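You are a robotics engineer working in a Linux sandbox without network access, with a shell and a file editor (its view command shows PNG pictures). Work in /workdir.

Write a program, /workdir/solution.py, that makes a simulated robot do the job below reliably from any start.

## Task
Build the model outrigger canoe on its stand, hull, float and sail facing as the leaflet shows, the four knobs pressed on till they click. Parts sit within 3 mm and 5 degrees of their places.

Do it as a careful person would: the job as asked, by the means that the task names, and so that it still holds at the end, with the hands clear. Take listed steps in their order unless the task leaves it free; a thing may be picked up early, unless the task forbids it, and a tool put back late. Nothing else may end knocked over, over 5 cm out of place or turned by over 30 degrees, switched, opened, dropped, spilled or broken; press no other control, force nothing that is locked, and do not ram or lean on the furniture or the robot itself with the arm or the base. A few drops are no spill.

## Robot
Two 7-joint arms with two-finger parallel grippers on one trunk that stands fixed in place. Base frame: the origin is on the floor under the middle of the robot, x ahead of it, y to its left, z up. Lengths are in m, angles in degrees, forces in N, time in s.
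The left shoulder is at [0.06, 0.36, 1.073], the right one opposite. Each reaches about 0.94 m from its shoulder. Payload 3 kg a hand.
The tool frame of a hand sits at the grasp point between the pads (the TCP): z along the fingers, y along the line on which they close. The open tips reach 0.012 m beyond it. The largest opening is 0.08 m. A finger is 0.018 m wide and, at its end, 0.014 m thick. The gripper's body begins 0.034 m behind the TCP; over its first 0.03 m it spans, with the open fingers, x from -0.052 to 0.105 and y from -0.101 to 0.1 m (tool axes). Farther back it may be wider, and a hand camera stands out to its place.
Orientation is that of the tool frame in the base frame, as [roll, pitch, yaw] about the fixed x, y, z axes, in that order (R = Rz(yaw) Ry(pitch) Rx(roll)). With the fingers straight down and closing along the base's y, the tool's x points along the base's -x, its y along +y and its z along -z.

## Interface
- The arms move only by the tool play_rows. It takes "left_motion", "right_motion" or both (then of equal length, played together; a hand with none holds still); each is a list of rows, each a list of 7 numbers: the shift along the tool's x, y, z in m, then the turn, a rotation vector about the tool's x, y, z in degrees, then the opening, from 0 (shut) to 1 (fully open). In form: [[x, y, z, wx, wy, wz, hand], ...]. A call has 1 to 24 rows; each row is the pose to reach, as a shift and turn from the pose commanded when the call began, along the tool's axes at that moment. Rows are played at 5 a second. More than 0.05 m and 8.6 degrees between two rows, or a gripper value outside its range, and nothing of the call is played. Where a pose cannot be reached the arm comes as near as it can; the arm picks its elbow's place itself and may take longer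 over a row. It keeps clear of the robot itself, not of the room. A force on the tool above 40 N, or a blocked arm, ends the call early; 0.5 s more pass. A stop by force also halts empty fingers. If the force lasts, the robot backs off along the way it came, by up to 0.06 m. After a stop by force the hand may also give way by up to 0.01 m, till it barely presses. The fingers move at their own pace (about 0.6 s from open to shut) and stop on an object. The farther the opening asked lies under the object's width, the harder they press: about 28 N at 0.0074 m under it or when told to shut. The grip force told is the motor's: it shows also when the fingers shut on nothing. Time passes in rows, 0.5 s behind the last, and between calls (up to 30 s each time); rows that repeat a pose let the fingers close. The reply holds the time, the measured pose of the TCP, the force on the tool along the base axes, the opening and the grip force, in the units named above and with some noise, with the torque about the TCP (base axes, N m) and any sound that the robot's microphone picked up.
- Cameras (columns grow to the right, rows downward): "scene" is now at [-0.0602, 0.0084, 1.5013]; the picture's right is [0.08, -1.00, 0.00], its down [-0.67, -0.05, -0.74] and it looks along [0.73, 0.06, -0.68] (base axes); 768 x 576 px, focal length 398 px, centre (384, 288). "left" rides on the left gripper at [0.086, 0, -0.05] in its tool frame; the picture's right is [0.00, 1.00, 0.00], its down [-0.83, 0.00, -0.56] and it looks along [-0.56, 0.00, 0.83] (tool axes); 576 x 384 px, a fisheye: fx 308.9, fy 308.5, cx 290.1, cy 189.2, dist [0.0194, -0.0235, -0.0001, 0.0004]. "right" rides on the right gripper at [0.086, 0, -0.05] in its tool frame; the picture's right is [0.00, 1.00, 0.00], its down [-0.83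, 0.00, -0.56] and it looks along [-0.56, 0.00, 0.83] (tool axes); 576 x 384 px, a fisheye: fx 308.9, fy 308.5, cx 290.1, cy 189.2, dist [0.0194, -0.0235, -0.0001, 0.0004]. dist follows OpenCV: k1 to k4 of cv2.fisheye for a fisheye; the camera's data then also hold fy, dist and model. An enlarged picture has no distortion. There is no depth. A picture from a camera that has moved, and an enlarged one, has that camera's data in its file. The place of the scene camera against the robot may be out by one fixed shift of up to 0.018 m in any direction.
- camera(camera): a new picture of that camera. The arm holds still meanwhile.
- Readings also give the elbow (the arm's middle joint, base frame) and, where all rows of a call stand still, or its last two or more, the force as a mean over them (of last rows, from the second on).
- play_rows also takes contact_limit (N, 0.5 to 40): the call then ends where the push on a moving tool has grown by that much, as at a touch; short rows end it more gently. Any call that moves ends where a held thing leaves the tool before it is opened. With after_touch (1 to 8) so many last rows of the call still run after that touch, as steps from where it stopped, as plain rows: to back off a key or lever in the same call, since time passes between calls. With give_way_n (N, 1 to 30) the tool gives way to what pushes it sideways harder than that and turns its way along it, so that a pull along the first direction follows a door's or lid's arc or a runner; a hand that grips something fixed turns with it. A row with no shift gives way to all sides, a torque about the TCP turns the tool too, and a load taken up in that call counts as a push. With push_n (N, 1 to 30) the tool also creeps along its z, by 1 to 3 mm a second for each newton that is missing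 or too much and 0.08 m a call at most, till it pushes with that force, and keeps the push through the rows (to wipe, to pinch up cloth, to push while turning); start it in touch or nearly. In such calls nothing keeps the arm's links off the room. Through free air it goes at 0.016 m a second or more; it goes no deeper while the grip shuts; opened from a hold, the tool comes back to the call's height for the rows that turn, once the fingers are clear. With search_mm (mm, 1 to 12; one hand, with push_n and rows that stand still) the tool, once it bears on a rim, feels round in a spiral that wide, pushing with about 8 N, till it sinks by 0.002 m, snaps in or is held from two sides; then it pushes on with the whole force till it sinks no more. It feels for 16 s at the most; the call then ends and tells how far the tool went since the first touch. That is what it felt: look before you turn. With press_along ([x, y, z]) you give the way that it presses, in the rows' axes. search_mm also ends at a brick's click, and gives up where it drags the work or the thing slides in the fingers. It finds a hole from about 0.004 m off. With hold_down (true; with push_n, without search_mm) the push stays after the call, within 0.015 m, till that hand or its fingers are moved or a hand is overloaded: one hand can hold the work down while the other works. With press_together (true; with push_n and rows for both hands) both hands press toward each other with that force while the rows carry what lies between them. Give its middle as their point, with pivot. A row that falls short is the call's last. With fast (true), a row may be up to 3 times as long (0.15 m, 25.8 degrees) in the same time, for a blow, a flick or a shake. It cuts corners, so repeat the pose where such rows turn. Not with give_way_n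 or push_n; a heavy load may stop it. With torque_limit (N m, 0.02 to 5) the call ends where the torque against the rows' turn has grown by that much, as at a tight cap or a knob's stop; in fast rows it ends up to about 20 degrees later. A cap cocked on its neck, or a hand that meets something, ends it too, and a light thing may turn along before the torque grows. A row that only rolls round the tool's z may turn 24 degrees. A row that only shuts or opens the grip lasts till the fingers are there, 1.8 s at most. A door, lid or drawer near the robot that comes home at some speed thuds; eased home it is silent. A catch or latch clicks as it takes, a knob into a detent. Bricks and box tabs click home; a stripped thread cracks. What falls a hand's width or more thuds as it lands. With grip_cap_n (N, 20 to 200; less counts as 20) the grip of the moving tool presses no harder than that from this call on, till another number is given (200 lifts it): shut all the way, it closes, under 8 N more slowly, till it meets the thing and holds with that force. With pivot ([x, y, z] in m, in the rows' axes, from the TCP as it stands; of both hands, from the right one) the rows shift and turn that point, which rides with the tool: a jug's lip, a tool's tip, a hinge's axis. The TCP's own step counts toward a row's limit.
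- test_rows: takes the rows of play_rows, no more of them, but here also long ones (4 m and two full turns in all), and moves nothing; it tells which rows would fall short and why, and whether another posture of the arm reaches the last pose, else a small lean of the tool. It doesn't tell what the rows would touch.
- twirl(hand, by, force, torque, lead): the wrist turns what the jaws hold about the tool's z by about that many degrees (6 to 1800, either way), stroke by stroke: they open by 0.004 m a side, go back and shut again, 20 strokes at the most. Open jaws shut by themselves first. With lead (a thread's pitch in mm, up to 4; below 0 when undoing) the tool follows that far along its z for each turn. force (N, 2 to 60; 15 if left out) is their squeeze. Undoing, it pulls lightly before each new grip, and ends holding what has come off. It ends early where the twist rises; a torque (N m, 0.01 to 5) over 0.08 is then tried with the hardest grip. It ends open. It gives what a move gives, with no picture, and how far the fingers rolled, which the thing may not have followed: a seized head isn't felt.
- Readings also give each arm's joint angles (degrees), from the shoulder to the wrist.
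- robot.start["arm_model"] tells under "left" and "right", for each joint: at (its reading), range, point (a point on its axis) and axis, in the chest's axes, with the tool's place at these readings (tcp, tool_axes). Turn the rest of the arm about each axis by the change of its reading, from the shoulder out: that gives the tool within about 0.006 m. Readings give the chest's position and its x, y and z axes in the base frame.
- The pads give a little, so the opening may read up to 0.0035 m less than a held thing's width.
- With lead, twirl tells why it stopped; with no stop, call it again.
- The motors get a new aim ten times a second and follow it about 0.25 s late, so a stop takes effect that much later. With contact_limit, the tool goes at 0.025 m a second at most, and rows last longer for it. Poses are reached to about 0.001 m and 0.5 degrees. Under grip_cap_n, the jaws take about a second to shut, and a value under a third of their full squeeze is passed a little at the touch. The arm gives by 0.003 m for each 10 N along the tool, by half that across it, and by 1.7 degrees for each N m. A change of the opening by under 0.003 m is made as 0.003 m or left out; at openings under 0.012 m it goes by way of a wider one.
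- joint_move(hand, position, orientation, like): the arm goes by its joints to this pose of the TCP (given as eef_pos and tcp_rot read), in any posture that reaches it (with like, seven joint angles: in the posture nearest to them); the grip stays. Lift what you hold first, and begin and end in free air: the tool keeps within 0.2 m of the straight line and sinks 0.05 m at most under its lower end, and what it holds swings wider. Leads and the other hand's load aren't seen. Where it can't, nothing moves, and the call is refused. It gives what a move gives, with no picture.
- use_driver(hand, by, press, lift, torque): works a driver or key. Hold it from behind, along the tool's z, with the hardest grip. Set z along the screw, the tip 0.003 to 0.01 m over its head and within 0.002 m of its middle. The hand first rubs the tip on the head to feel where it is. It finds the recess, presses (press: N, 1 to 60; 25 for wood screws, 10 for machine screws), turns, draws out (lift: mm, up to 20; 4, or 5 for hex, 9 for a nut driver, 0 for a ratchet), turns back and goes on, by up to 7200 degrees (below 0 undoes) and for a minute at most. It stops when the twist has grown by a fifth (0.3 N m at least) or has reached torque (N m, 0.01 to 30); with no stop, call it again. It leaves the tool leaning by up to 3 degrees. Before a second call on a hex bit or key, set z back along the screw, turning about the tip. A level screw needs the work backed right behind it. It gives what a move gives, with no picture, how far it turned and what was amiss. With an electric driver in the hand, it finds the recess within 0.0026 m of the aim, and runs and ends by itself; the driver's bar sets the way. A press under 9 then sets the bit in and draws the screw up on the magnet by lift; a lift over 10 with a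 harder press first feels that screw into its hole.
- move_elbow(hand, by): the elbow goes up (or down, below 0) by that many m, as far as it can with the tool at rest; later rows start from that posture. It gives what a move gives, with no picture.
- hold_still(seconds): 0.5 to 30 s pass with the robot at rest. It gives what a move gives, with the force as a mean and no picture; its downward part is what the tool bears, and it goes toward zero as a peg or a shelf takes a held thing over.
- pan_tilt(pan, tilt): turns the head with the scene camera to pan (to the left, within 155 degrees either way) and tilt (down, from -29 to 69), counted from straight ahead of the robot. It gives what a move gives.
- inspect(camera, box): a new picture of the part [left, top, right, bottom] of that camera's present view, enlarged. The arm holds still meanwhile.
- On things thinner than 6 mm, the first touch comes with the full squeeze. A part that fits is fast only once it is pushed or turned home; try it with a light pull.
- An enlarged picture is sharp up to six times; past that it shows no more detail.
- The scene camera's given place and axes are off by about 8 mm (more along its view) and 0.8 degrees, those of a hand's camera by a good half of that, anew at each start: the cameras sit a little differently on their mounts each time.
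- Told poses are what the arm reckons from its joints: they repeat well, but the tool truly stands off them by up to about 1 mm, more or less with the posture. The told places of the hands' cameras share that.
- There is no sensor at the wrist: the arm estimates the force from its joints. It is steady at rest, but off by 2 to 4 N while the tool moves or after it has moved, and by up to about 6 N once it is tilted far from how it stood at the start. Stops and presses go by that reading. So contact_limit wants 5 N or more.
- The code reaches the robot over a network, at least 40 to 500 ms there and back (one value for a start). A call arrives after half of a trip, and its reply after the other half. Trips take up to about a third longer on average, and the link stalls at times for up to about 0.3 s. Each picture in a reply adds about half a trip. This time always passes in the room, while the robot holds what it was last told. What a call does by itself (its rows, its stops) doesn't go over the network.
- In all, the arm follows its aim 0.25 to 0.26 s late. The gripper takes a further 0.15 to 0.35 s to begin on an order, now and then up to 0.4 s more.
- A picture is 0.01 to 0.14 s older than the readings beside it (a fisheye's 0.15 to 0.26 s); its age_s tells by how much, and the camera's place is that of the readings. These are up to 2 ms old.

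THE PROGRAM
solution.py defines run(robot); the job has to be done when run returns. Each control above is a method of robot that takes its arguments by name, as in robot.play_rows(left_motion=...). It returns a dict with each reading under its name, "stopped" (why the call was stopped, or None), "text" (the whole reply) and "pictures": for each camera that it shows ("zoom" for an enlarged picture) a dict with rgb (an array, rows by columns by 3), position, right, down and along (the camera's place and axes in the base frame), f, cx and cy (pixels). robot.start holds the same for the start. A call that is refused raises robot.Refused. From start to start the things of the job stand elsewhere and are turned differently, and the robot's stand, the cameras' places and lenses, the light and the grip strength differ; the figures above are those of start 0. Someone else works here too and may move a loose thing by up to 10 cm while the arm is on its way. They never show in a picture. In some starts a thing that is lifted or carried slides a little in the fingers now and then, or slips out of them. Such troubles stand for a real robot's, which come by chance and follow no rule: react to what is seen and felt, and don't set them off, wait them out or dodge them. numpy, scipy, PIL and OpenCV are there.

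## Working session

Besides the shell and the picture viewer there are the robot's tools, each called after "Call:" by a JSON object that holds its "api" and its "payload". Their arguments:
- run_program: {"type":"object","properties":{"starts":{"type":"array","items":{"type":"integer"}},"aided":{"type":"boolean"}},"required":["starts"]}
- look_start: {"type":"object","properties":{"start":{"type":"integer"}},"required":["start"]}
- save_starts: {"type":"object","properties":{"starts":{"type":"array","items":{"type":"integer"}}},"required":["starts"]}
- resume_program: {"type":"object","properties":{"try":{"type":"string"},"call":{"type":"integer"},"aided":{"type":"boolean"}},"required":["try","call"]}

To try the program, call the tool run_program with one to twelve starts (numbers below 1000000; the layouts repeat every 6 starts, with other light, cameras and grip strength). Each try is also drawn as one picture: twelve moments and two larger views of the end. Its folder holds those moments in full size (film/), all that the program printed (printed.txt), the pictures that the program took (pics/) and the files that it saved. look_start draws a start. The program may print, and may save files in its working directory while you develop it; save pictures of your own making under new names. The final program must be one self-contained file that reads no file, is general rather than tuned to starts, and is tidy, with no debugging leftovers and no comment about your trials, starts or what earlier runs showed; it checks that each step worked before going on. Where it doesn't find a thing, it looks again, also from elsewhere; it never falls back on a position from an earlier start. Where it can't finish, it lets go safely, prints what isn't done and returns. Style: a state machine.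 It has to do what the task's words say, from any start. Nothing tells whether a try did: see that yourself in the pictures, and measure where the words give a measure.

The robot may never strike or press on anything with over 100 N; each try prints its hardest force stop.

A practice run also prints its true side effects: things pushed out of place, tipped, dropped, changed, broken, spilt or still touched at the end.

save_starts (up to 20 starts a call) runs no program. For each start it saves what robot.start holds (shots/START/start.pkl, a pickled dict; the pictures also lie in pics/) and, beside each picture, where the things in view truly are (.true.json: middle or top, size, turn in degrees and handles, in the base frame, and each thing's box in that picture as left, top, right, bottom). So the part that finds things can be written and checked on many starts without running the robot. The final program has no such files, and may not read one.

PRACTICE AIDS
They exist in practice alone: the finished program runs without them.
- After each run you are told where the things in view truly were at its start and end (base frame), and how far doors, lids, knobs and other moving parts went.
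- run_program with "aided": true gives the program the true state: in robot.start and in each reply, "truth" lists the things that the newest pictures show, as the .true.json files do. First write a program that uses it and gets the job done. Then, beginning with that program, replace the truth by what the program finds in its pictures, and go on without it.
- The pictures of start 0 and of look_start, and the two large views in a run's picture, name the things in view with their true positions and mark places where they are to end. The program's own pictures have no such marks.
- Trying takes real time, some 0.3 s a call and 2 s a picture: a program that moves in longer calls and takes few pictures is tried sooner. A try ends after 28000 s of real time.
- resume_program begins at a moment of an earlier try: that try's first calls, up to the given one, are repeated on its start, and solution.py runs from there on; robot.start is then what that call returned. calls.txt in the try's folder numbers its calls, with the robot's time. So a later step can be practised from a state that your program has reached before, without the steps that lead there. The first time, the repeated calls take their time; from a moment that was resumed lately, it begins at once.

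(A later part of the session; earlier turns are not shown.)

```bash
cd /workdir; cat src/60_room.py src/70_sight.py
```

```text
# -------------------------------------------- the leaflet, the room and plans

@dataclass(eq=False)
class Step:
    """A part's place on its base, and how far it slides into that place."""
    name: str
    kind: str
    base: str
    place: tuple
    depth: float

    @property
    def joint(self):
        """The point of the part that has to meet its place first."""
        return np.array([-26 * MM * (self.kind == 'cover'), 0, 0])

    def goal(self, bases, twist=0.0):
        x, y, z, yaw = self.place
        pose = bases[self.base] @ flat(x * MM, y * MM, z * MM, yaw)
        if self.kind == 'boom':
            near, far = (carry(bases[kind], np.array([x, 0, z]) * MM) for kind in ('float', 'hull'))
            along = unit(far - near)
            across = unit(np.cross(pose[:3, 2], along))
            pose = frame((near + far) / 2, np.c_[along, across, np.cross(along, across)])
        return pose @ flat(0, 0, 0, twist)


ENDS = (('bow', 1), ('stern', -1))
STEPS = [Step('hull', 'hull', 'stand', (0, HULL_Y, PLATE, 0), 6.5 * MM),
         Step('float', 'float', 'stand', (0, FLOAT_Y, PLATE, 0), 6.5 * MM),
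         *(Step(f'{end} cover', 'cover', 'hull', (side * (PEG_X + 26), 0, DECK, 90 - 90 * side), 11 * MM)
           for end, side in ENDS),
         *(Step(f'{end} seat', 'seat', 'hull', (side * SEAT_X, 0, DECK - 10.5, 0), 10.5 * MM) for end, side in ENDS),
         *(Step(f'{end} boom', 'boom', 'hull', (side * PIN_X, -48, DECK, 90), 18 * MM) for end, side in ENDS),
         *(Step(f'{end} knob of the {base}', 'knob', base, (side * PIN_X, 0, DECK + 10, 0), 8 * MM)
           for base in ('hull', 'float') for end, side in ENDS),
         Step('sail', 'sail', 'hull', (STEP_X, 0, DECK - 25, 0), 25 * MM)]
KIT = dict(stand=1, hull=1, leaflet=1, holder=1, sail=1, float=1, cover=2, seat=2, boom=2, knob=4)
TWISTS = dict(seat=(0, 180), boom=(0, 180), knob=range(0, 360, 30))

# Where the tool point goes in a part's frame (mm), the tool's yaw there, the width it grips and how poor that is.
GRIPS = dict(
    stand=[((0, FLOAT_Y, 29.3), yaw, 33, 0) for yaw in (0, 180)],
    hull=[((x, 0, 38), yaw, 48, abs(x) / 10) for x in (0, -15, 15) for yaw in (0, 180)],
    float=[((x, 0, 21.5), yaw, 24, abs(x) / 30) for x in (0, -15, 15, 28, -78, -88) for yaw in (0, 180)],
    cover=[((40, 0, 34), 0, 8, 0), ((40, 0, 34), 180, 8, 4), ((-39, 0, 13.5), 0, 41, 3), ((-39, 0, 13.5), 180, 41, 3)],
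    seat=[((0, 0, 24), yaw, 48, 0) for yaw in (0, 180)] + [((0, 0, 20), yaw, 22, 2) for yaw in (90, 270)],
    boom=[((x, 0, 13.5), yaw, 14, abs(x) / 25) for x in range(-60, 61, 12) for yaw in (0, 180)],
    knob=[((0, 0, 13.5), yaw, 16, 0) for yaw in range(0, 360, 30)],
    sail=[((0, 0, 203), yaw, 12, 0) for yaw in range(0, 360, 30)])
TILTS = (0, 8, -8, 16, -16, 24, -24, 32, 40)


def spare_to_grip(kind):
    return (20 if kind == 'sail' else 12) * MM


def spare_to_release(kind):
    return (20 if kind == 'sail' else 7) * MM


def grip_in_part(point, yaw, tilt):
    """A tilted tool keeps the fingertips' lowest corner as high as an upright one does."""
    pose = tool_pose(np.array(point) * MM, yaw, tilt)
    rise = 12 * (np.cos(tilt * DEG) - 1) + 9 * abs(np.sin(tilt * DEG))
    return shifted(pose, np.r_[-6 * pose[:2, 2], rise] * MM)


def gripper_boxes(opening):
    """Rows of (low corner, high corner, room to leave) in the tool frame."""
    gap = opening / MM / 2
    boxes = [(-25, -102, -46, 25, 102, -34, 3), (-32, -102, -100, 32, 102, -45, 3), (-53, -19, -90, -25, 19, -43, 3),
             (68, -17, -80, 106, 17, -39, 3), (25, -17, -100, 70, 17, -52, 3), (-48, -48, -160, 48, 48, -100, 5)]
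    for side in (-1, 1):
        for x, near, far, low, high, room in ((9, 0, 14.5, -6, 12, 0.7), (10.5, 8, 22, -15, -6, 1), (12, 3, 27, -34, -15, 2)):
            y = sorted((side * (gap + near), side * (gap + far)))
            boxes.append((-x, y[0], low, x, y[1], high, room))
    return np.array(boxes) * MM


@dataclass(eq=False)
class Thing:
    kind: str
    pose: np.ndarray
    step: Step = None

    @property
    def shape(self):
        return SHAPES[self.kind]

    @property
    def middle(self):
        return carry(self.pose, self.shape.middle)

    @property
    def corners(self):
        return carry(self.pose, self.shape.corners)

    @property
    def cloud(self):
        return carry(self.pose, self.shape.cloud)


def cloud_of(things):
    return np.concatenate([np.zeros((0, 3))] + [thing.cloud for thing in things])


def canoe(stand, steps):
    """The stand at this pose with what these steps build on it."""
    bases = dict(stand=stand)
    for step in STEPS[:2]:
        bases[step.kind] = step.goal(bases)
    return [Thing('stand', stand)] + [Thing(step.kind, step.goal(bases), step) for step in steps]


@dataclass
class Load:
    thing: Thing
    in_tool: np.ndarray
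    width: float


@dataclass
class Plan:
    """Which hand takes a thing how, and which of the offered goals it serves."""
    hand: Hand
    grip: np.ndarray
    width: float
    goal: int
    cost: float
    choice: tuple


class Room:
    """The table with the things on it, and the room that they leave for the arms."""

    def __init__(self):
        self.things = []
        self.height, self.front, self.right, self.left = 0.74, None, -np.inf, None

    def all(self, kind):
        return [thing for thing in self.things if thing.kind == kind]

    def the(self, kind):
        if not self.all(kind):
            raise Lost(f'the {kind} is not in sight')
        return self.all(kind)[0]

    def others(self, *things):
        return [thing for thing in self.things if thing not in things]

    def built(self):
        return [thing for thing in self.things if thing.step or thing.kind == 'stand']

    def loose(self):
        """The parts that are still to be fitted."""
        return [thing for thing in self.others(*self.built()) if thing.kind in GRIPS]

    def scene(self, *but):
        return [(thing.shape, thing.pose) for thing in self.others(*but)]

    def shift(self, thing, pose):
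        """Give a thing a new pose; what is built on it goes along."""
        change = pose @ inverse(thing.pose)
        for other in self.others(thing):
            if other.step and (other.step.base == thing.kind or thing.kind == 'stand'):
                other.pose = change @ other.pose
        thing.pose = pose

    def room_for(self, poses, boxes, points):
        """Per pose: the distance of these boxes from the table, the wall and the points, less the room to leave."""
        corners = np.stack([boxes[:, index] for index in itertools.product((0, 3), (1, 4), (2, 5))], 1)
        rooms = []
        for pose in poses:
            placed = carry(pose, corners)
            low, high = placed.min((0, 1)) - 0.02, placed.max((0, 1)) + 0.02
            local = carry(inverse(pose), points[np.all((points > low) & (points < high), 1)])[:, None]
            gaps = np.maximum(np.maximum(boxes[:, :3] - local, local - boxes[:, 3:6]), 0)
            distance = np.minimum(np.sqrt(np.einsum('pbi,pbi->pb', gaps, gaps).min(0, initial=0.02 ** 2)),
                                  np.minimum(placed[..., 2].min(1) - self.height, low[1] - self.right))
            rooms.append(distance - boxes[:, 6])
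        return np.array(rooms)

    def arm_fits(self, hand, poses, points):
        joints, reached = hand.arm.solve(np.array(poses))
        tall = points[points[:, 2] > self.height + 0.06]
        if not reached.all() or not len(tall):
            return reached.all()
        return cKDTree(tall).query(hand.arm.balls(joints), distance_upper_bound=0.1)[0].min() > 0.068

    def approach(self, hand, pose, opening, points, height):
        """What it costs to come straight down on this pose; None where the arm can't."""
        poses = [raised(pose, rise) for rise in np.linspace(0, height, 4)]
        room = self.room_for(poses, gripper_boxes(opening), points)
        if room.min() < 0 or not self.arm_fits(hand, poses, points):
            return None
        return 2 * max(0, 1 - room[:, :6].min() / (8 * MM))

    def plan(self, hands, thing, goals, depth=0.0, around=None, around_goal=None, keep=None):
        """The best way to take a thing to one of the goals (None: just to take it); keep is a plan to prefer."""
        around = self.others(thing) if around is None else around
        here, there = cloud_of(around + [thing]), cloud_of(around if around_goal is None else around_goal)
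        grips = [(grip_in_part(point, yaw, tilt), width * MM, cost + abs(tilt) / 10)
                 for point, yaw, width, cost in GRIPS[thing.kind] for tilt in TILTS]
        options, tools = [], np.array([grip[0] for grip in grips])
        for hand in hands:
            picks, can_pick = hand.arm.solve(thing.pose @ tools)
            usable = np.flatnonzero(can_pick)
            for number, goal in enumerate(goals if len(usable) else []):
                places, can_place = hand.arm.solve((thing.pose if goal is None else goal) @ tools[usable])
                strain = (np.abs(picks[usable, 6]) + np.abs(places[:, 6])) / 4 + (places[:, 3] < 45 * DEG)
                for index, extra in zip(usable[can_place], strain[can_place]):
                    kept = keep is not None and keep.choice == (hand.side, index, number)
                    options.append((grips[index][2] + extra - 20 * kept, hand, index, number))
        best, taking = None, {}
        for cost, hand, index, number in sorted(options, key=lambda option: option[0]):
            if best and cost >= best.cost:
                break
            grip, width, _ = grips[index]
            if (hand, index) not in taking:
                opening = width + spare_to_grip(thing.kind)
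                taking[hand, index] = self.approach(hand, thing.pose @ grip, opening, here, 0.045)
            extras = [taking[hand, index]]
            if extras[0] is not None and goals[number] is not None:
                opening = width + spare_to_release(thing.kind)
                extras.append(self.approach(hand, goals[number] @ grip, opening, there, depth + 0.03))
            if None not in extras and (best is None or cost + sum(extras) < best.cost):
                best = Plan(hand, grip, width, number, cost + sum(extras), (hand.side, index, number))
        return best

    def free_places(self, thing, around):
        """Upright poses for a thing on the bare table: roomy, within easy reach and near by; the best first."""
        points = cloud_of(around)
        low, tall = (cKDTree(np.r_[points[points[:, 2] > self.height + z, :2], [(9, 9)]]) for z in (-1, 0.045))
        grid = itertools.product(np.arange(self.front + 0.05, 0.8, 0.025),
                                 np.arange(self.right + 0.14, self.left - 0.1, 0.025), range(0, 360, 45))
        poses = np.array([flat(x, y, self.height, yaw) for x, y, yaw in grid])
        outline = thing.shape.cloud[::max(1, len(thing.shape.cloud) // 60)]
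        marks = (outline @ poses[:, :3, :3].transpose(0, 2, 1) + poses[:, None, :3, 3])[..., :2]
        gap, headroom = (tree.query(marks, distance_upper_bound=cap)[0].min(1).clip(0, cap)
                         for tree, cap in ((low, 0.045), (tall, 0.11)))
        scores = gap + 0.3 * headroom - 0.1 * np.linalg.norm(poses[:, :2, 3] - thing.pose[:2, 3], axis=1)
        scores -= 0.1 * np.abs(poses[:, 0, 3] - 0.66) + 0.005 * np.abs(poses[:, 0, 0] * poses[:, 1, 0])
        usable = np.flatnonzero((gap > 0.015) & (marks[..., 0].min(1) > self.front + 0.02))
        return list(poses[usable[np.argsort(-scores[usable])]])

    def route(self, hand, target):
        """Waypoints to the target: up, across where there is room, and down."""
        load, boxes = hand.load, gripper_boxes(max(hand.width, hand.opening))
        points = cloud_of(self.others(load and load.thing))

        def free(way, margin):
            poses = way[:1] + [pose for a, b in zip(way, way[1:]) for pose in hand.arm.line(a, b, 0.02)]
            if self.room_for(poses, boxes, points).min() < margin:
                return False
            if load and margin > 0:
                box = np.r_[load.thing.shape.low, load.thing.shape.high, 0][None]
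                if self.room_for(np.array(poses) @ load.in_tool, box, points).min() < margin:
                    return False
            return self.arm_fits(hand, poses[1:], points)

        def exits(end):
            ways = []
            for rise in (0, 0.02, 0.05, 0.09, 0.14, 0.2, 0.27):
                top = raised(end, rise)
                if rise and not free([raised(end, 0.01), top], -2 * MM):
                    break
                backs = [shifted(top, (-pull, 0, pull / 2)) for pull in (0.08, 0.2) if top[0, 3] - pull > 0.4]
                ways += [way for way in [[top, top]] + [[top, back] for back in backs] if free(way, 0.008)]
            return ways

        def cost(way):
            places = np.array([pose[:3, 3] for pose in [hand.pose] + way])
            low = np.maximum(0, self.height + 0.14 - places[2:4, 2]).sum()
            return np.linalg.norm(np.diff(places, axis=0), axis=1).sum() + 15 * low * apart(way[1], way[2])[0]

        ways = [out + back[::-1] + [target] for out, back in itertools.product(exits(hand.pose), exits(target))]
        for margin in (0.015, 0.008):
            for way in sorted(ways, key=cost):
                if free(way[1:3], margin):
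                    return way
        raise Trouble(f'there is no free way for the {hand.side} hand')


# ------------------------------------------------------------ finding things

ROUGH = dict(stand=(5, 2), hull=(5, 2), float=(6, 2), leaflet=(12, 3), sail=(4, 4))


def sight(view, thing, spread, scene):
    return locate(view, thing.shape, thing.pose, spread, scene)


def convincing(fit):
    return fit.quality > 0.5 and fit.colour > 0.4 and fit.quality + fit.colour > 1.2


def on_table(kind, mm=None, degrees=None):
    """How far a thing that stands on the table may be off after a rough look."""
    mm, degrees = ROUGH.get(kind, (4, 5)) if mm is None else (mm, degrees)
    lean, sag = (1.5, 1) if kind == 'sail' else (0.03, 0.05)
    return spread_of([mm, mm, sag], [lean, lean, degrees])


def search(room, view, kind):
    """The best match in the view for one more thing of this kind, or None."""
    shape, scene = SHAPES[kind], room.scene()
    taken = cKDTree(np.concatenate([[(9, 9, 9)]] + [thing.cloud for thing in room.things]))

    def allowed(poses):
        middles = poses[:, :3, :3] @ shape.middle + poses[:, :3, 3]
        usable = (middles[:, 0] > room.front) & (middles[:, 1] > room.right) & (middles[:, 1] < room.left)
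        if kind == 'leaflet':
            return usable & (poses[:, 0, 1] > 0.8) & (middles[:, 0] < 1.12)
        usable &= (poses[:, 0, :3] @ shape.cloud[::20].T).min(1) + poses[:, 0, 3] > room.front - 0.04
        if room.all('leaflet'):
            local = carry(inverse(room.the('leaflet').pose), middles)
            usable &= (local[:, 1] < -0.1) | (np.abs(local[:, 0]) > 0.22)
        return usable & (middles[:, 0] < 1.08) & (taken.query(middles, distance_upper_bound=0.02)[0] > 0.012)

    if kind == 'sail':
        poses = [holder.pose @ flat(0, 0, 7.5 * MM, yaw) for holder in room.all('holder') for yaw in (0, 90, 180, 270)]
    else:
        poses = spot(view, shape, [flat(0, 0, room.height)], scene, allowed)
    if kind in ('stand', 'hull'):
        poses += [pose @ flat(0, 0, 0, 180) for pose in poses[:1]]
    spread = on_table(kind) if kind == 'sail' else on_table(kind, 3 + 30 * shape.radius, 5)
    fits = [sight(view, Thing(kind, pose), spread, scene) for pose in poses]
    fits = [fit for fit in fits if convincing(fit) or (kind == 'leaflet' and fit.colour > 0.4)]
    return max(fits, key=merit, default=None)


def take_stock(room, views):
    """Add to the room what it lacks of the kit and the views show."""
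    for kind, count in KIT.items():
        while len(room.all(kind)) < count:
            fits = [fit for fit in (search(room, view, kind) for view in views) if fit]
            if not fits:
                break
            room.things.append(Thing(kind, max(fits, key=merit).pose))


def merit(fit):
    return fit.merit + 0.5 * fit.colour + 0.1 * np.log(fit.points + 1)


def measure_table(room, views):
    """The edges of the table top. The wall stands at its right edge."""
    points = []
    for view in views:
        top = view.colours['table'] & (view.silhouette(view.covers) == 0)
        count, labels = cv2.connectedComponents(cv2.morphologyEx(top.astype(np.uint8), cv2.MORPH_OPEN, np.ones((9, 9))))
        patches = [np.argwhere(labels == label)[::5, ::-1] for label in range(1, count)]
        patches = [view.onto_height(patch, room.height) for patch in patches if len(patch) > 1000]
        points += [patch for patch in patches if 0.55 < np.median(patch[:, 0]) < 1.0]
    if not points:
        raise Lost('the table is not in sight')
    points = np.concatenate(points)
    points = points[points[:, 0] < 1.0]
    strips = [[points[np.rint(points[:, axis] / 0.02) == number, 1 - axis] for number in numbers]
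              for axis, numbers in ((1, range(-20, 28)), (0, range(29, 45)))]
    along, across = (np.array([(strip.min(), strip.max()) for strip in group if len(strip)]) for group in strips)
    room.front, (room.right, room.left) = np.percentile(along[:, 0], 60), np.median(across, 0)
```

```bash
cd /workdir; cat src/80_job.py; cat dev/hooks.py dev/build.py
```

```text
# --------------------------------------------------------- the state machine

REST = dict(left=(0.45, 0.55, 1.05), right=(0.42, -0.36, 1.05))
LOOKOUTS = [dict(left=(0.55, 0.29, 1.12), right=(0.53, -0.16, 1.13)),
            dict(left=(0.66, 0.42, 1.1), right=(0.62, -0.02, 1.12)),
            dict(left=(0.62, 0.12, 1.1), right=(0.6, -0.34, 1.12))]
HALVES = dict(left=(-0.12, 0.62), right=(-0.52, 0.25))
HOVER, ENTRY = 2.5 * MM, 4 * MM
TIGHT = ('cover', 'seat', 'sail')
PROBES = [(0, 0), (0, 0), (1, 0), (-1, 0), (0, 1), (0, -1), (2, 0), (-2, 0)]
PRESS_LIMIT = 35
MOST_TROUBLES = 8


def say(*words):
    print(*words, flush=True)


class Job:
    """Each state is a method that returns the next state."""

    def __init__(self, robot):
        readings = dict(robot.start)
        self.hands = {side: Hand(robot, side, readings) for side in ('left', 'right')}
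        self.room = Room()
        self.stand_home = self.work_place = None
        self.hand = self.thing = self.step = self.plan = self.spare_place = None
        self.probe = self.troubles = 0

    def run(self):
        state = self.calibrate
        while state:
            try:
                state = state()
            except Trouble as trouble:
                say('Trouble:', trouble)
                self.troubles += 1
                state = self.recover if self.troubles < MOST_TROUBLES else self.give_up

    # ---- moving

    def other(self, hand):
        return self.hands['left' if hand.side == 'right' else 'right']

    def travel(self, hand, target):
        self.rest(self.other(hand))
        hand.move(*self.room.route(hand, target), stride=0.02 if hand.load else 0.04, roomy=True)

    def rest(self, hand):
        if not hand.load and apart(hand.pose, tool_pose(REST[hand.side]))[0] > 0.02:
            hand.move(*self.room.route(hand, tool_pose(REST[hand.side])), stride=0.04, roomy=True)

    def grasp(self, thing, make_plan):
        """Look at the thing from close by and grip it; the plan is checked anew for the pose that is seen."""
        plan = make_plan(None)
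        for _ in range(3):
            if plan is None:
                break
            hand = plan.hand
            hand.opening = plan.width + spare_to_grip(thing.kind)
            self.travel(hand, raised(thing.pose @ plan.grip, 0.045))
            self.find(hand.look(thing.corners, 0.15), thing, on_table(thing.kind))
            former, plan = plan, make_plan(plan)
            if plan and plan.choice == former.choice:
                return self.close_in(thing, plan)
        raise Trouble(f'no grip on the {thing.kind} holds up at a closer look')

    def close_in(self, thing, plan):
        hand = plan.hand
        hand.move(raised(thing.pose @ plan.grip, 0.025))
        self.find(hand.look(thing.corners, 0.12), thing, on_table(thing.kind, 1, 1))
        hand.move(raised(thing.pose @ plan.grip, 0.012), stride=0.012)
        hand.move(thing.pose @ plan.grip, stride=0.006)
        seen = inverse(hand.pose) @ thing.pose
        hand.grip(0)
        if abs(hand.width - plan.width + 1 * MM) > 2.5 * MM:
            raise Lost(f'the fingers shut on {hand.width / MM:.0f} mm, not on the {thing.kind}')
        in_tool = inverse(plan.grip)
        in_tool[[0, 2], 3] = seen[[0, 2], 3]
        hand.load = Load(thing, in_tool, hand.width)
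        self.plan = plan
        return hand

    def lift(self, hand):
        """Draw the load up along its own axis, and see how it hangs in the fingers."""
        thing = hand.load.thing
        hand.move(shifted(hand.pose, thing.pose[:3, 2] * 0.04 if thing.kind == 'sail' else UP * 0.02), stride=0.008)
        self.find_load(hand.look(thing.corners, 0.2), hand)

    def release(self, hand, rise):
        kind, hand.load = hand.load.thing.kind, None
        hand.grip(hand.width + MM + spare_to_release(kind))
        hand.move(raised(hand.pose, rise), stride=0.01)

    # ---- looking

    def find(self, view, thing, spread):
        """Update a thing's pose from the view; it has to be about where it is expected."""
        if thing.kind == 'stand' or (thing.step and thing.step.base == 'stand'):
            rest = self.room.height + PLATE * MM * (thing.kind != 'stand')
            self.room.shift(thing, flat(*thing.pose[:2, 3], rest, yaw_of(thing.pose)))
        fit = sight(view, thing, spread, self.room.scene(thing))
        if fit.quality < 0.35 or (fit.quality + fit.colour < 0.9 and thing not in self.room.built()):
            raise Lost(f'the {thing.kind} is not where it was')
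        self.room.shift(thing, fit.pose)
        return fit

    def find_load(self, view, hand):
        """Update how the load lies in the fingers: it slides along the pads and swings between them."""
        thing, axes = hand.load.thing, hand.pose[:3, :3]
        lever, scene = thing.pose[:3, 3] - hand.pose[:3, 3], self.room.scene(thing)
        fit = sight(view, thing, spread_of((1, 0.4, 1), (0.6, 1.5, 1), axes, lever), scene)
        if min(fit.quality, fit.proof) < 0.8:
            slid = sight(view, thing, spread_of((5, 0.7, 7), (2, 10, 3), axes, lever), scene)
            fit = slid if slid.merit > fit.merit + 0.05 else fit
        self.accept_load(fit, hand)

    def accept_load(self, fit, hand):
        if fit.merit < 0.62:
            raise Lost(f'the {hand.load.thing.kind} is not seen in the fingers')
        hand.load.thing.pose, hand.load.in_tool = fit.pose, inverse(hand.pose) @ fit.pose

    def look_at_joint(self, mm, lean=0.25):
        """Update the poses of the load and of its base from one picture."""
        hand, step = self.hand, self.step
        around = np.array(list(itertools.product((-1, 1), repeat=3))) * (0.09, 0.09, 0)
        joint = carry(self.goal(), step.joint)
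        if step.kind == 'sail':
            return self.look_at_foot(joint + UP * step.depth, mm)
        view = hand.look(np.r_[self.thing.corners, joint + around])
        self.find_load(view, hand)
        for kind in {'boom': ('hull', 'float'), 'hull': ()}.get(step.kind, (step.base,)):
            give = 0.15 if kind == 'stand' else lean
            self.find(view, self.room.the(kind), spread_of([mm, mm, 0.4 + give], [give, give, mm / 2]))

    def look_at_foot(self, hole, mm):
        """The mast's foot hangs far below the camera, so it takes a much enlarged picture."""
        hand, sail, hull = self.hand, self.thing, self.room.the('hull')
        self.find_load(hand.look(sail.corners), hand)
        view = hand.look([hole, sail.pose[:3, 3]], 0.16, detail=5)
        self.find(view, hull, on_table('hull', mm, 0.2))
        spread = spread_of(0.2, (0.3, 0.3, 0.7), lever=sail.pose[:3, 3] - hand.pose[:3, 3])
        self.accept_load(sight(view, Thing('foot', sail.pose), spread, self.room.scene(sail)), hand)

    # ---- planning

    def bases(self):
        return {kind: self.room.the(kind).pose for kind in ('stand', 'hull', 'float') if self.room.all(kind)}

    def goal(self):
        return self.step.goal(self.bases(), TWISTS.get(self.step.kind, (0,))[self.plan.goal])

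    def miss(self):
        """How far the load's joint is off its place, along the axes of the room."""
        return carry(self.thing.pose, self.step.joint) - carry(self.goal(), self.step.joint)

    def stand_is_far(self):
        return len(self.room.built()) == 1 and apart(self.room.the('stand').pose, self.work_place)[0] > 0.025

    def track(self):
        """The stand all along its way to the work place, and the whole canoe there."""
        stand = self.room.the('stand').pose
        if not self.stand_is_far():
            return canoe(stand, STEPS)
        way = [Thing('stand', between(stand, self.work_place, share)) for share in (0, 0.3, 0.6)]
        return way + canoe(self.work_place, STEPS)

    def plan_step(self, thing, step, without=(), keep=None):
        """A plan for the step with this thing, among the things as they will stand when its turn comes."""
        room, hands, earlier = self.room, list(self.hands.values()), STEPS[:STEPS.index(step)]
        built = room.built()
        if self.stand_is_far() or step is not self.step:
            built = canoe(self.work_place if self.stand_is_far() else room.the('stand').pose, earlier)
        gone = {other.kind for other in earlier + [step]} if step is not self.step else ()
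        rest = [other for other in room.others(thing, *room.built(), *without) if other.kind not in gone]
        bases = {other.kind: other.pose for other in built}
        goals = [step.goal(bases, twist) for twist in TWISTS.get(step.kind, (0,))]
        if step.kind == 'hull' and self.stand_is_far():
            return room.plan([self.hands['right']], thing, goals, step.depth, room.built() + rest, built + rest, keep)
        return room.plan(hands, thing, goals, step.depth, built + rest, keep=keep)

    def next_step_for(self, thing):
        done = [other.step for other in self.room.things]
        return next(step for step in STEPS if step.kind == thing.kind and step not in done)

    def find_spare_place(self, thing):
        """A free place to which the thing can be taken, and from which it can be fitted."""
        room, hands = self.room, list(self.hands.values())
        if room.plan(hands, thing, [None]) is None:
            return None
        for place in room.free_places(thing, room.others(thing) + self.track())[:60]:
            if room.plan(hands, thing, [place]):
                if self.plan_step(Thing(thing.kind, place), self.next_step_for(thing), [thing]):
                    return place
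        return None

    def in_the_way(self, thing):
        """Whether the stand would run into the thing, or the canoe would shut it in."""
        gap = cKDTree(cloud_of(self.track())).query(thing.cloud, distance_upper_bound=0.15)[0].min()
        return gap < 0.012 or (gap < 0.15 and self.plan_step(thing, self.next_step_for(thing)) is None)

    # ---- states

    def calibrate(self):
        for side, hand in self.hands.items():
            hand.move(tool_pose(LOOKOUTS[0][side]), stride=0.04, roomy=True)
            hand.calibrate()
        return self.survey

    def survey(self):
        """Find all things that aren't built in, from further lookouts where some are missing."""
        room = self.room
        kept = room.all('leaflet') + (room.built() if len(room.built()) > 1 else [])
        for number in range(len(LOOKOUTS)):
            views = []
            for side, hand in self.hands.items():
                hand.opening = 0.0
                self.travel(hand, tool_pose(LOOKOUTS[number][side], tilt=-18))
                hand.grip(0)
                views.append(hand.look([(x, y, room.height) for x in (0.5, 1.0) for y in HALVES[side]], 0))
            if room.front is None:
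                for hand, view in zip(self.hands.values(), views):
                    top = itertools.product(np.linspace(0.56, 0.95, 40), np.linspace(*HALVES[hand.side], 70), [room.height])
                    hand.balance = view.balance = view.tint_at(np.array(list(top)))
                measure_table(room, views)
            if number == 0:
                room.things = kept
            take_stock(room, views)
            if len(room.things) == sum(KIT.values()):
                break
        if self.stand_home is None:
            self.stand_home = room.the('stand').pose
            self.work_place = flat(room.front + 0.1, self.stand_home[1, 3] - 0.025, room.height, -90)
        return self.choose

    def choose(self):
        """The next step in the leaflet's order, and the part for it; first, though, what has to be set aside."""
        room = self.room
        done = [thing.step for thing in room.things]
        self.step = next((step for step in STEPS if step not in done), None)
        if self.step is None:
            return self.return_stand
        parts = [thing for thing in room.loose() if thing.kind == self.step.kind]
        if not parts:
            raise Lost(f'no {self.step.kind} is in sight')
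        if self.step.kind == 'hull':
            for thing in room.loose():
                if thing.kind != 'hull' and self.in_the_way(thing):
                    self.thing, self.spare_place = thing, self.find_spare_place(thing)
                    if self.spare_place is not None:
                        return self.pick_aside
        plans = [(self.plan_step(thing, self.step), thing) for thing in parts]
        if any(plan for plan, _ in plans):
            self.thing = min((pair for pair in plans if pair[0]), key=lambda pair: pair[0].cost)[1]
            return self.pick
        neighbours = [other for other in room.loose() if other not in parts and other.kind != 'sail'
                      and any(self.plan_step(thing, self.step, [other]) for thing in parts)]
        for thing in parts + neighbours:
            self.thing, self.spare_place = thing, self.find_spare_place(thing)
            if self.spare_place is not None:
                return self.pick_aside
        raise Trouble(f'no grip serves the {self.step.name}')

    def pick_aside(self):
        hands = list(self.hands.values())
        self.hand = self.grasp(self.thing, lambda keep: self.room.plan(hands, self.thing, [self.spare_place], keep=keep))
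        self.lift(self.hand)
        return self.put_down

    def put_down(self):
        """Set the load down on the table: at the spare place, or at any other that the hand can serve."""
        room, hand, thing = self.room, self.hand, self.thing
        points, opening = cloud_of(room.others(thing)), hand.width + spare_to_release(thing.kind)
        places = [] if self.spare_place is None else [self.spare_place]
        places += room.free_places(thing, room.others(thing) + self.track() * (thing.kind != 'hull'))[:400]
        self.spare_place = None
        place = next((place for place in places if room.approach(
            hand, raised(place, MM) @ inverse(hand.load.in_tool), opening, points, 0.03) is not None), None)
        if place is None:
            raise Trouble(f'there is no free place for the {thing.kind}')
        self.travel(hand, raised(place, 0.015) @ inverse(hand.load.in_tool))
        self.find_load(hand.look(thing.corners, 0.2), hand)
        hand.move(raised(place, 0.006) @ inverse(hand.load.in_tool), stride=0.006)
        hand.sink(thing.pose[2, 3] - place[2, 3])
        self.release(hand, 0.04)
        thing.pose = place
        self.find(hand.look(thing.corners, 0.15), thing, on_table(thing.kind))
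        return self.survey if self.troubles else self.choose

    def pick(self):
        self.spare_place = None
        self.hand = self.grasp(self.thing, lambda keep: self.plan_step(self.thing, self.step, keep=keep))
        self.lift(self.hand)
        return self.draw_stand if self.stand_is_far() else self.bring

    def draw_stand(self):
        """The far cradle is out of reach: while one hand holds the hull aside, the other slides the stand near."""
        room, hand, stand, plan = self.room, self.other(self.hand), self.room.the('stand'), self.plan
        points, in_tool = cloud_of(room.others(self.thing)), self.hand.load.in_tool
        asides = [flat(room.front + x, self.work_place[1, 3] - 0.36, room.height + z, -90) @ inverse(in_tool)
                  for z in (0.035, 0.07) for x in (0.08, 0.04, 0)]
        self.travel(self.hand, max(asides, key=lambda pose: room.approach(
            self.hand, pose, self.hand.width, points, 0.03) is not None))
        self.grasp(stand, lambda keep: room.plan([hand], stand, [self.work_place], keep=keep))
        self.plan = plan
        target = self.work_place @ inverse(hand.load.in_tool)
        hand.move(raised(target, hand.pose[2, 3] - target[2, 3]), stride=0.01)
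        self.release(hand, 0.1)
        self.find(hand.look(stand.corners), stand, on_table('stand'))
        self.rest(hand)
        return self.bring

    def bring(self):
        hand, step = self.hand, self.step
        if step.kind == 'hull':
            stand, sightings = self.room.the('stand'), []
            for side in (-0.17, 0.08):
                self.travel(hand, self.goal() @ flat(0.02, side, 0.09) @ inverse(hand.load.in_tool))
                sightings.append(self.find(hand.look(stand.corners), stand, spread_of([2, 2, 0.5], [0.15, 0.15, 1])))
            stand.pose = between(sightings[0].pose, sightings[1].pose, 0.5)
        self.travel(hand, raised(self.goal(), step.depth + 0.02) @ inverse(hand.load.in_tool))
        self.look_at_joint(2.5)
        self.probe = 0
        return self.align

    def align(self):
        """Hold the part just over its place, square to it."""
        hand, height = self.hand, self.step.depth + HOVER
        for _ in range(3):
            hand.move(raised(self.goal(), height + 3 * MM) @ inverse(hand.load.in_tool), stride=0.006)
            self.look_at_joint(0.8)
            distance, angle = apart(self.thing.pose, raised(self.goal(), height + 3 * MM))
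            if distance < 2 * MM and angle < 0.7:
                break
        play = (0.4 if self.step.kind in TIGHT else 1) * MM
        aim = turn('z', heading(hand.pose) / DEG) @ np.r_[np.array(PROBES[self.probe]) * (play + 0.2 * MM), height]
        for gain in (1, 0.8, 0.6, 0.6, 0.6, 0.6, 0.6, 0.6):
            hand.hop((aim - self.miss()) * (gain, gain, 1))
            if np.linalg.norm((self.miss() - aim)[:2]) < 0.6 * play:
                break
        return self.enter

    def enter(self):
        """Lower the part a little way in; where it stays on the rim, try again close by."""
        hand, step = self.hand, self.step
        short = hand.sink(self.miss()[2] - (step.depth - ENTRY) * (step.base != 'stand'))
        self.look_at_joint(0.8, 1.5 if step.kind == 'cover' else 0.25)
        if self.miss()[2] < step.depth - 2.8 * MM and short < 2.5 * MM:
            return self.seat
        hand.move(raised(hand.pose, 0.008 + max(short, 0)), stride=0.004)
        self.probe += 1
        if self.probe == len(PROBES):
            raise Trouble(f'the {step.name} does not go in')
        self.look_at_joint(1.5)
        return self.align

    def seat(self):
        hand, knob = self.hand, self.step.kind == 'knob'
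        short = hand.sink(self.miss()[2] - (2 if knob else 0.5) * MM)
        if short > 1.5 * MM:
            hand.move(raised(hand.pose, short - MM), stride=0.004)
        self.release(hand, 0.02 if knob else 0.04)
        return self.press if knob else self.check

    def press(self):
        """A knob would slide in the pads, so it is pressed home with the shut fingertips."""
        hand, knob = self.hand, self.thing
        hand.grip(0)
        knob.pose = raised(self.goal(), 1.5 * MM)
        self.find(hand.look(knob.corners, 0.3), knob, spread_of([1.5, 1.5, 0.3], 1))
        top = carry(self.goal(), (0, 0, knob.shape.high[2]))
        hand.move(tool_pose(top + UP * 0.0175, heading(hand.pose) / DEG), stride=0.004)
        if not hand.press(PRESS_LIMIT):
            raise Trouble(f'the {self.step.name} did not click')
        hand.move(raised(hand.pose, 0.03), stride=0.01)
        return self.check

    def check(self):
        """See that the part sits in its place; one that doesn't counts as loose again."""
        thing, step = self.thing, self.step
        thing.pose = self.goal()
        view = self.hand.look(thing.corners, 0.3)
        if step.base != 'stand':
            self.find(view, self.room.the(step.base), on_table('hull', 1, 0.5))
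        thing.pose = self.goal()
        self.find(view, thing, spread_of([1, 1, 2], [2, 2, 1]))
        distance, angle = apart(thing.pose, self.goal())
        if distance > 3.5 * MM or angle > 3.5:
            say(f'The {step.name} is {distance / MM:.1f} mm and {angle:.1f} degrees off its place.')
            self.troubles += 1
            return self.choose if self.troubles < MOST_TROUBLES else self.give_up
        if step.base != 'stand':
            thing.pose = self.goal()
        thing.step, self.troubles = step, 0
        return self.choose

    def return_stand(self):
        """Slide the stand back to where it stood, with two fingertips against its near edge."""
        room, stand = self.room, self.room.the('stand')
        points, way = cKDTree(cloud_of(room.others(*room.built()))), []
        for share in np.linspace(0, 1, 31):
            pose = between(stand.pose, self.stand_home, share)
            if points.query(cloud_of(canoe(pose, STEPS)), distance_upper_bound=0.02)[0].min() < 0.01:
                break
            way.append(pose)
        pusher = tool_pose((0, -0.094, 0.0175), -90, 30)
        behind = stand.pose @ flat(0, -0.01, 0) @ pusher
        hand = next((hand for hand in self.hands.values() if way and room.approach(
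            hand, behind, FULL_OPENING, cloud_of(room.others(*room.built())), 0.05) is not None
            and hand.arm.solve(np.array(way) @ pusher)[1].all()), None)
        if hand is None:
            say('The stand stays near the robot: there is no free way back.')
            return self.finish
        hand.opening = FULL_OPENING
        self.travel(hand, shifted(behind, 0.06 * -behind[:3, 2]))
        hand.move(behind, stride=0.01)
        hand.move(stand.pose @ pusher, stride=0.003)
        hand.move(way[-1] @ pusher, stride=0.005)
        room.shift(stand, way[-1])
        hand.move(way[-1] @ flat(0, -0.03, 0.01) @ pusher, shifted(way[-1] @ pusher, (-0.1, 0, 0.12)), stride=0.01)
        self.find(hand.look(stand.corners), stand, on_table('stand', 10, 4))
        return self.finish

    def finish(self):
        for hand in self.hands.values():
            self.rest(hand)
        say('The canoe is built.')
        return None

    def recover(self):
        """Free the hands, put down what is still held, and look at the table anew."""
        for hand in self.hands.values():
            load = hand.load
            if load and (hand.width < load.width - 5 * MM or load.thing.kind == 'stand'):
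                if load.thing.kind != 'stand':
                    self.room.things.remove(load.thing)
                hand.load = None
            if not hand.load and hand.opening == 0 and hand.width > 2 * MM:
                hand.grip(hand.width + 0.008)
            if hand.pose[2, 3] < 1.0:
                hand.move(raised(hand.pose, 0.05), stride=0.01)
        return self.put_down if self.hand and self.hand.load else self.survey

    def give_up(self):
        done = [thing.step for thing in self.room.things]
        say('Not done:', ', '.join(step.name for step in STEPS if step not in done))
        return None


def run(robot):
    Job(robot).run()
# ======== development hooks (not part of the final program) ========
import pickle, time, traceback
from PIL import Image
np.set_printoptions(precision=2,suppress=True,linewidth=170)
_LOG=open('log.txt','w',buffering=1); _N=dict(call=0,view=0,job=None,last=None)
def _log(*a): print(*a,file=_LOG)
def _mm(d): return (d*[1e3,1e3,1e3,1/DEG,1/DEG,1/DEG]).round(2)
_say=say
def say(*w):
    _log('SAY',*[x for x in w if '\n' not in str(x)])
    if not str(w[0]).startswith((' ','time')) and '\n' not in str(w[0]): _say(*w)
_call=Hand.call
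def _c(self,name,**kw):
    r=_call(self,name,**kw); _N['call']+=1
    if name!='inspect':
        m=kw.get(self.side+'_motion'); t=r['text']; extra=[l for l in t.split('\n') if not l.startswith(('left_','right_','time_s','chest','head pan','left j','right j'))]
        _log(f"c{_N['call']} {r['time_s']} {name} {self.side[0]}",len(m) if m else '',{k:v for k,v in kw.items() if 'motion' not in k and name!='joint_move'} or '',(self.pose[:3,3]*1e3).round(1),'yaw %.0f'%(heading(self.pose)/DEG),'F',self.force,'w %.1f g %.0f'%(self.width*1e3,r[self.side+'_grip_force']),'j3 %.0f j7 %.0f ey %.2f'%(*(self.joints[[2,6]]/DEG),r[self.side+'_elbow'][1]),' | '.join(extra))
    return r
Hand.call=_c
def _flush():
    v=_N['last']
    if v is None: return
    _N['last']=None; im=v.rgb.copy()
    for kind,pose,scene,_ in v.fits:
        for u,w in Outline(v,SHAPES[kind],pose,scene,4).pixels: cv2.circle(im,(int(u*16),int(w*16)),8,(0,255,0),-1,cv2.LINE_AA,4)
    Image.fromarray(im).save('v%03d.jpg'%v.n,quality=88)
    pickle.dump(dict(png=cv2.imencode('.png',v.rgb)[1],f=v.f,cx=v.centre[0]+.5,cy=v.centre[1]+.5,pose=v.pose,balance=v.balance,tcp=v.tcp,width=v.width,side=v.side,things=v.things,fits=[(k,p,e) for k,p,s,e in v.fits],call=v.call),open('v%03d.pkl'%v.n,'wb'))
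_look=Hand.look
def _l(self,*a,**k):
    _flush(); v=_look(self,*a,**k); _N['view']+=1; v.n=_N['view']; v.fits=[]; v.tcp=self.pose; v.width=self.width; v.side=self.side; v.call=_N['call']; _N['last']=v
    v.things=[(t.kind,t.pose,t.step and t.step.name) for t in _N['job'].room.things]; _log(f"c{_N['call']} view {v.n} {self.side} f={v.f:.0f}"); return v
Hand.look=_l
_sight=sight
def sight(view,thing,spread,scene):
    f=_sight(view,thing,spread,scene); view.fits.append((thing.kind,f.pose,scene,(thing.pose,spread)))
    if _N['job'].state_name not in('survey',): _log(f'   fit {thing.kind} q {f.quality:.2f} p {f.proof:.2f} c {f.colour:.2f} n {f.points:.0f} d',_mm(difference(f.pose,thing.pose)),'at',(f.pose[:3,3]*1e3).round(1),'%.1f'%yaw_of(f.pose),(f.pose[:2,2]/DEG).round(1))
    return f

def _wrap(name):
    fn=getattr(Job,name)
    def w(self):
        self.state_name=name; _log(f"== {name} {self.step.name if self.step else ''} (call {_N['call']}, {time.process_time():.0f}s cpu)")
        pickle.dump(_snapshot(self),open(f"s{_N['call']:04d}_{name}.pkl",'wb'))
        r=fn(self)
        if name in('enter','align'): _log('   MISS',self.step.kind,name,r.__name__,'probe',self.probe,(turn('z',-heading(self.hand.pose)/DEG)@self.miss()*1e3).round(2))
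        if name=='survey':
            for t in self.room.things: _log('   ',t.kind,(t.middle*1e3).round(),round(yaw_of(t.pose)),round(lean_of(t.pose)),t.step and t.step.name)
            _log('    table',self.room.height,self.room.front,self.room.right,self.room.left)
        return r
    w.__name__=name; setattr(Job,name,w)
import inspect as _insp
_src=[n for n,f in vars(Job).items() if callable(f)]
for _n in _src[_src.index('calibrate'):]: _wrap(_n)
def _snapshot(job):
    def enc(x):
        if isinstance(x,Hand): return ('H',x.side)
        if isinstance(x,Step): return ('S',STEPS.index(x))
        if isinstance(x,Thing): return ('T',job.room.things.index(x)) if x in job.room.things else None
        if isinstance(x,Plan): return ('P',{k:enc(v) for k,v in vars(x).items()})
        if isinstance(x,Load): return ('L',{k:enc(v) for k,v in vars(x).items()})
        return ('V',x)
    return dict(things=[{k:enc(v) for k,v in vars(t).items()} for t in job.room.things],room={k:v for k,v in vars(job.room).items() if k!='things'},
        job={k:enc(v) for k,v in vars(job).items() if k not in('hands','room') and not callable(v)},hands={s:dict(mount=enc(h.mount),balance=enc(h.balance),opening=enc(h.opening),load=enc(h.load)) for s,h in job.hands.items()},
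        start={k:v for k,v in _N['start'].items() if k in('arm_model','chest position','chest axes')},lens={s:{k:(v if k!='rgb' else np.zeros(v.shape[:2]+(0,))) for k,v in h.lens.items()} for s,h in job.hands.items()},call=_N['call'],
        readings={k:v for k,v in job.hands['left'].readings.items() if k.startswith(('left','right'))})
def _restore(job,snap):
    def dec(e):
        if e is None: return None
        t,x=e
        return job.hands[x] if t=='H' else STEPS[x] if t=='S' else job.room.things[x] if t=='T' else Plan(**{k:dec(v) for k,v in x.items()}) if t=='P' else Load(**{k:dec(v) for k,v in x.items()}) if t=='L' else x
    vars(job.room).update(snap['room']); job.room.things=[Thing(**{k:dec(v) for k,v in t.items()}) for t in snap['things']]
    for k,v in snap['job'].items(): setattr(job,k,dec(v))
    for s,d in snap['hands'].items():
        for k,v in d.items(): setattr(job.hands[s],k,dec(v))
_RESUME=None
def run(robot):
    snap=None
    if _RESUME:
        import base64; snap=pickle.loads(base64.b64decode(_RESUME))
        robot.start.update(snap['start']); robot.start['pictures']=snap['lens']; _N['call']=snap['call']
    _N['start']=robot.start; job=_N['job']=Job(robot); job.state_name=''
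    if snap:
        _restore(job,snap); job.calibrate=getattr(job,job.state_name)
    try: job.run()
    except Exception: _log(traceback.format_exc()); raise
    finally: _flush()
"""build.py [final] | [resume snapshot.pkl] [extra files]"""
import glob,sys,base64
text=''.join(open(f).read() for f in sorted(glob.glob('/workdir/src/*.py'))).rstrip()+'\n'
args=sys.argv[1:]
if args[:1]!=['final']:
    text+='\n\n'+open('/workdir/dev/hooks.py').read()
    for a in args:
        if a.endswith('.pkl'): text+='\n_RESUME=%r\n'%base64.b64encode(open(a,'rb').read())
        else: text+='\n\n'+open(a).read()
open('/workdir/solution.py','w').write(text); compile(text,'solution.py','exec'); print(text.count('\n'),'lines')
```

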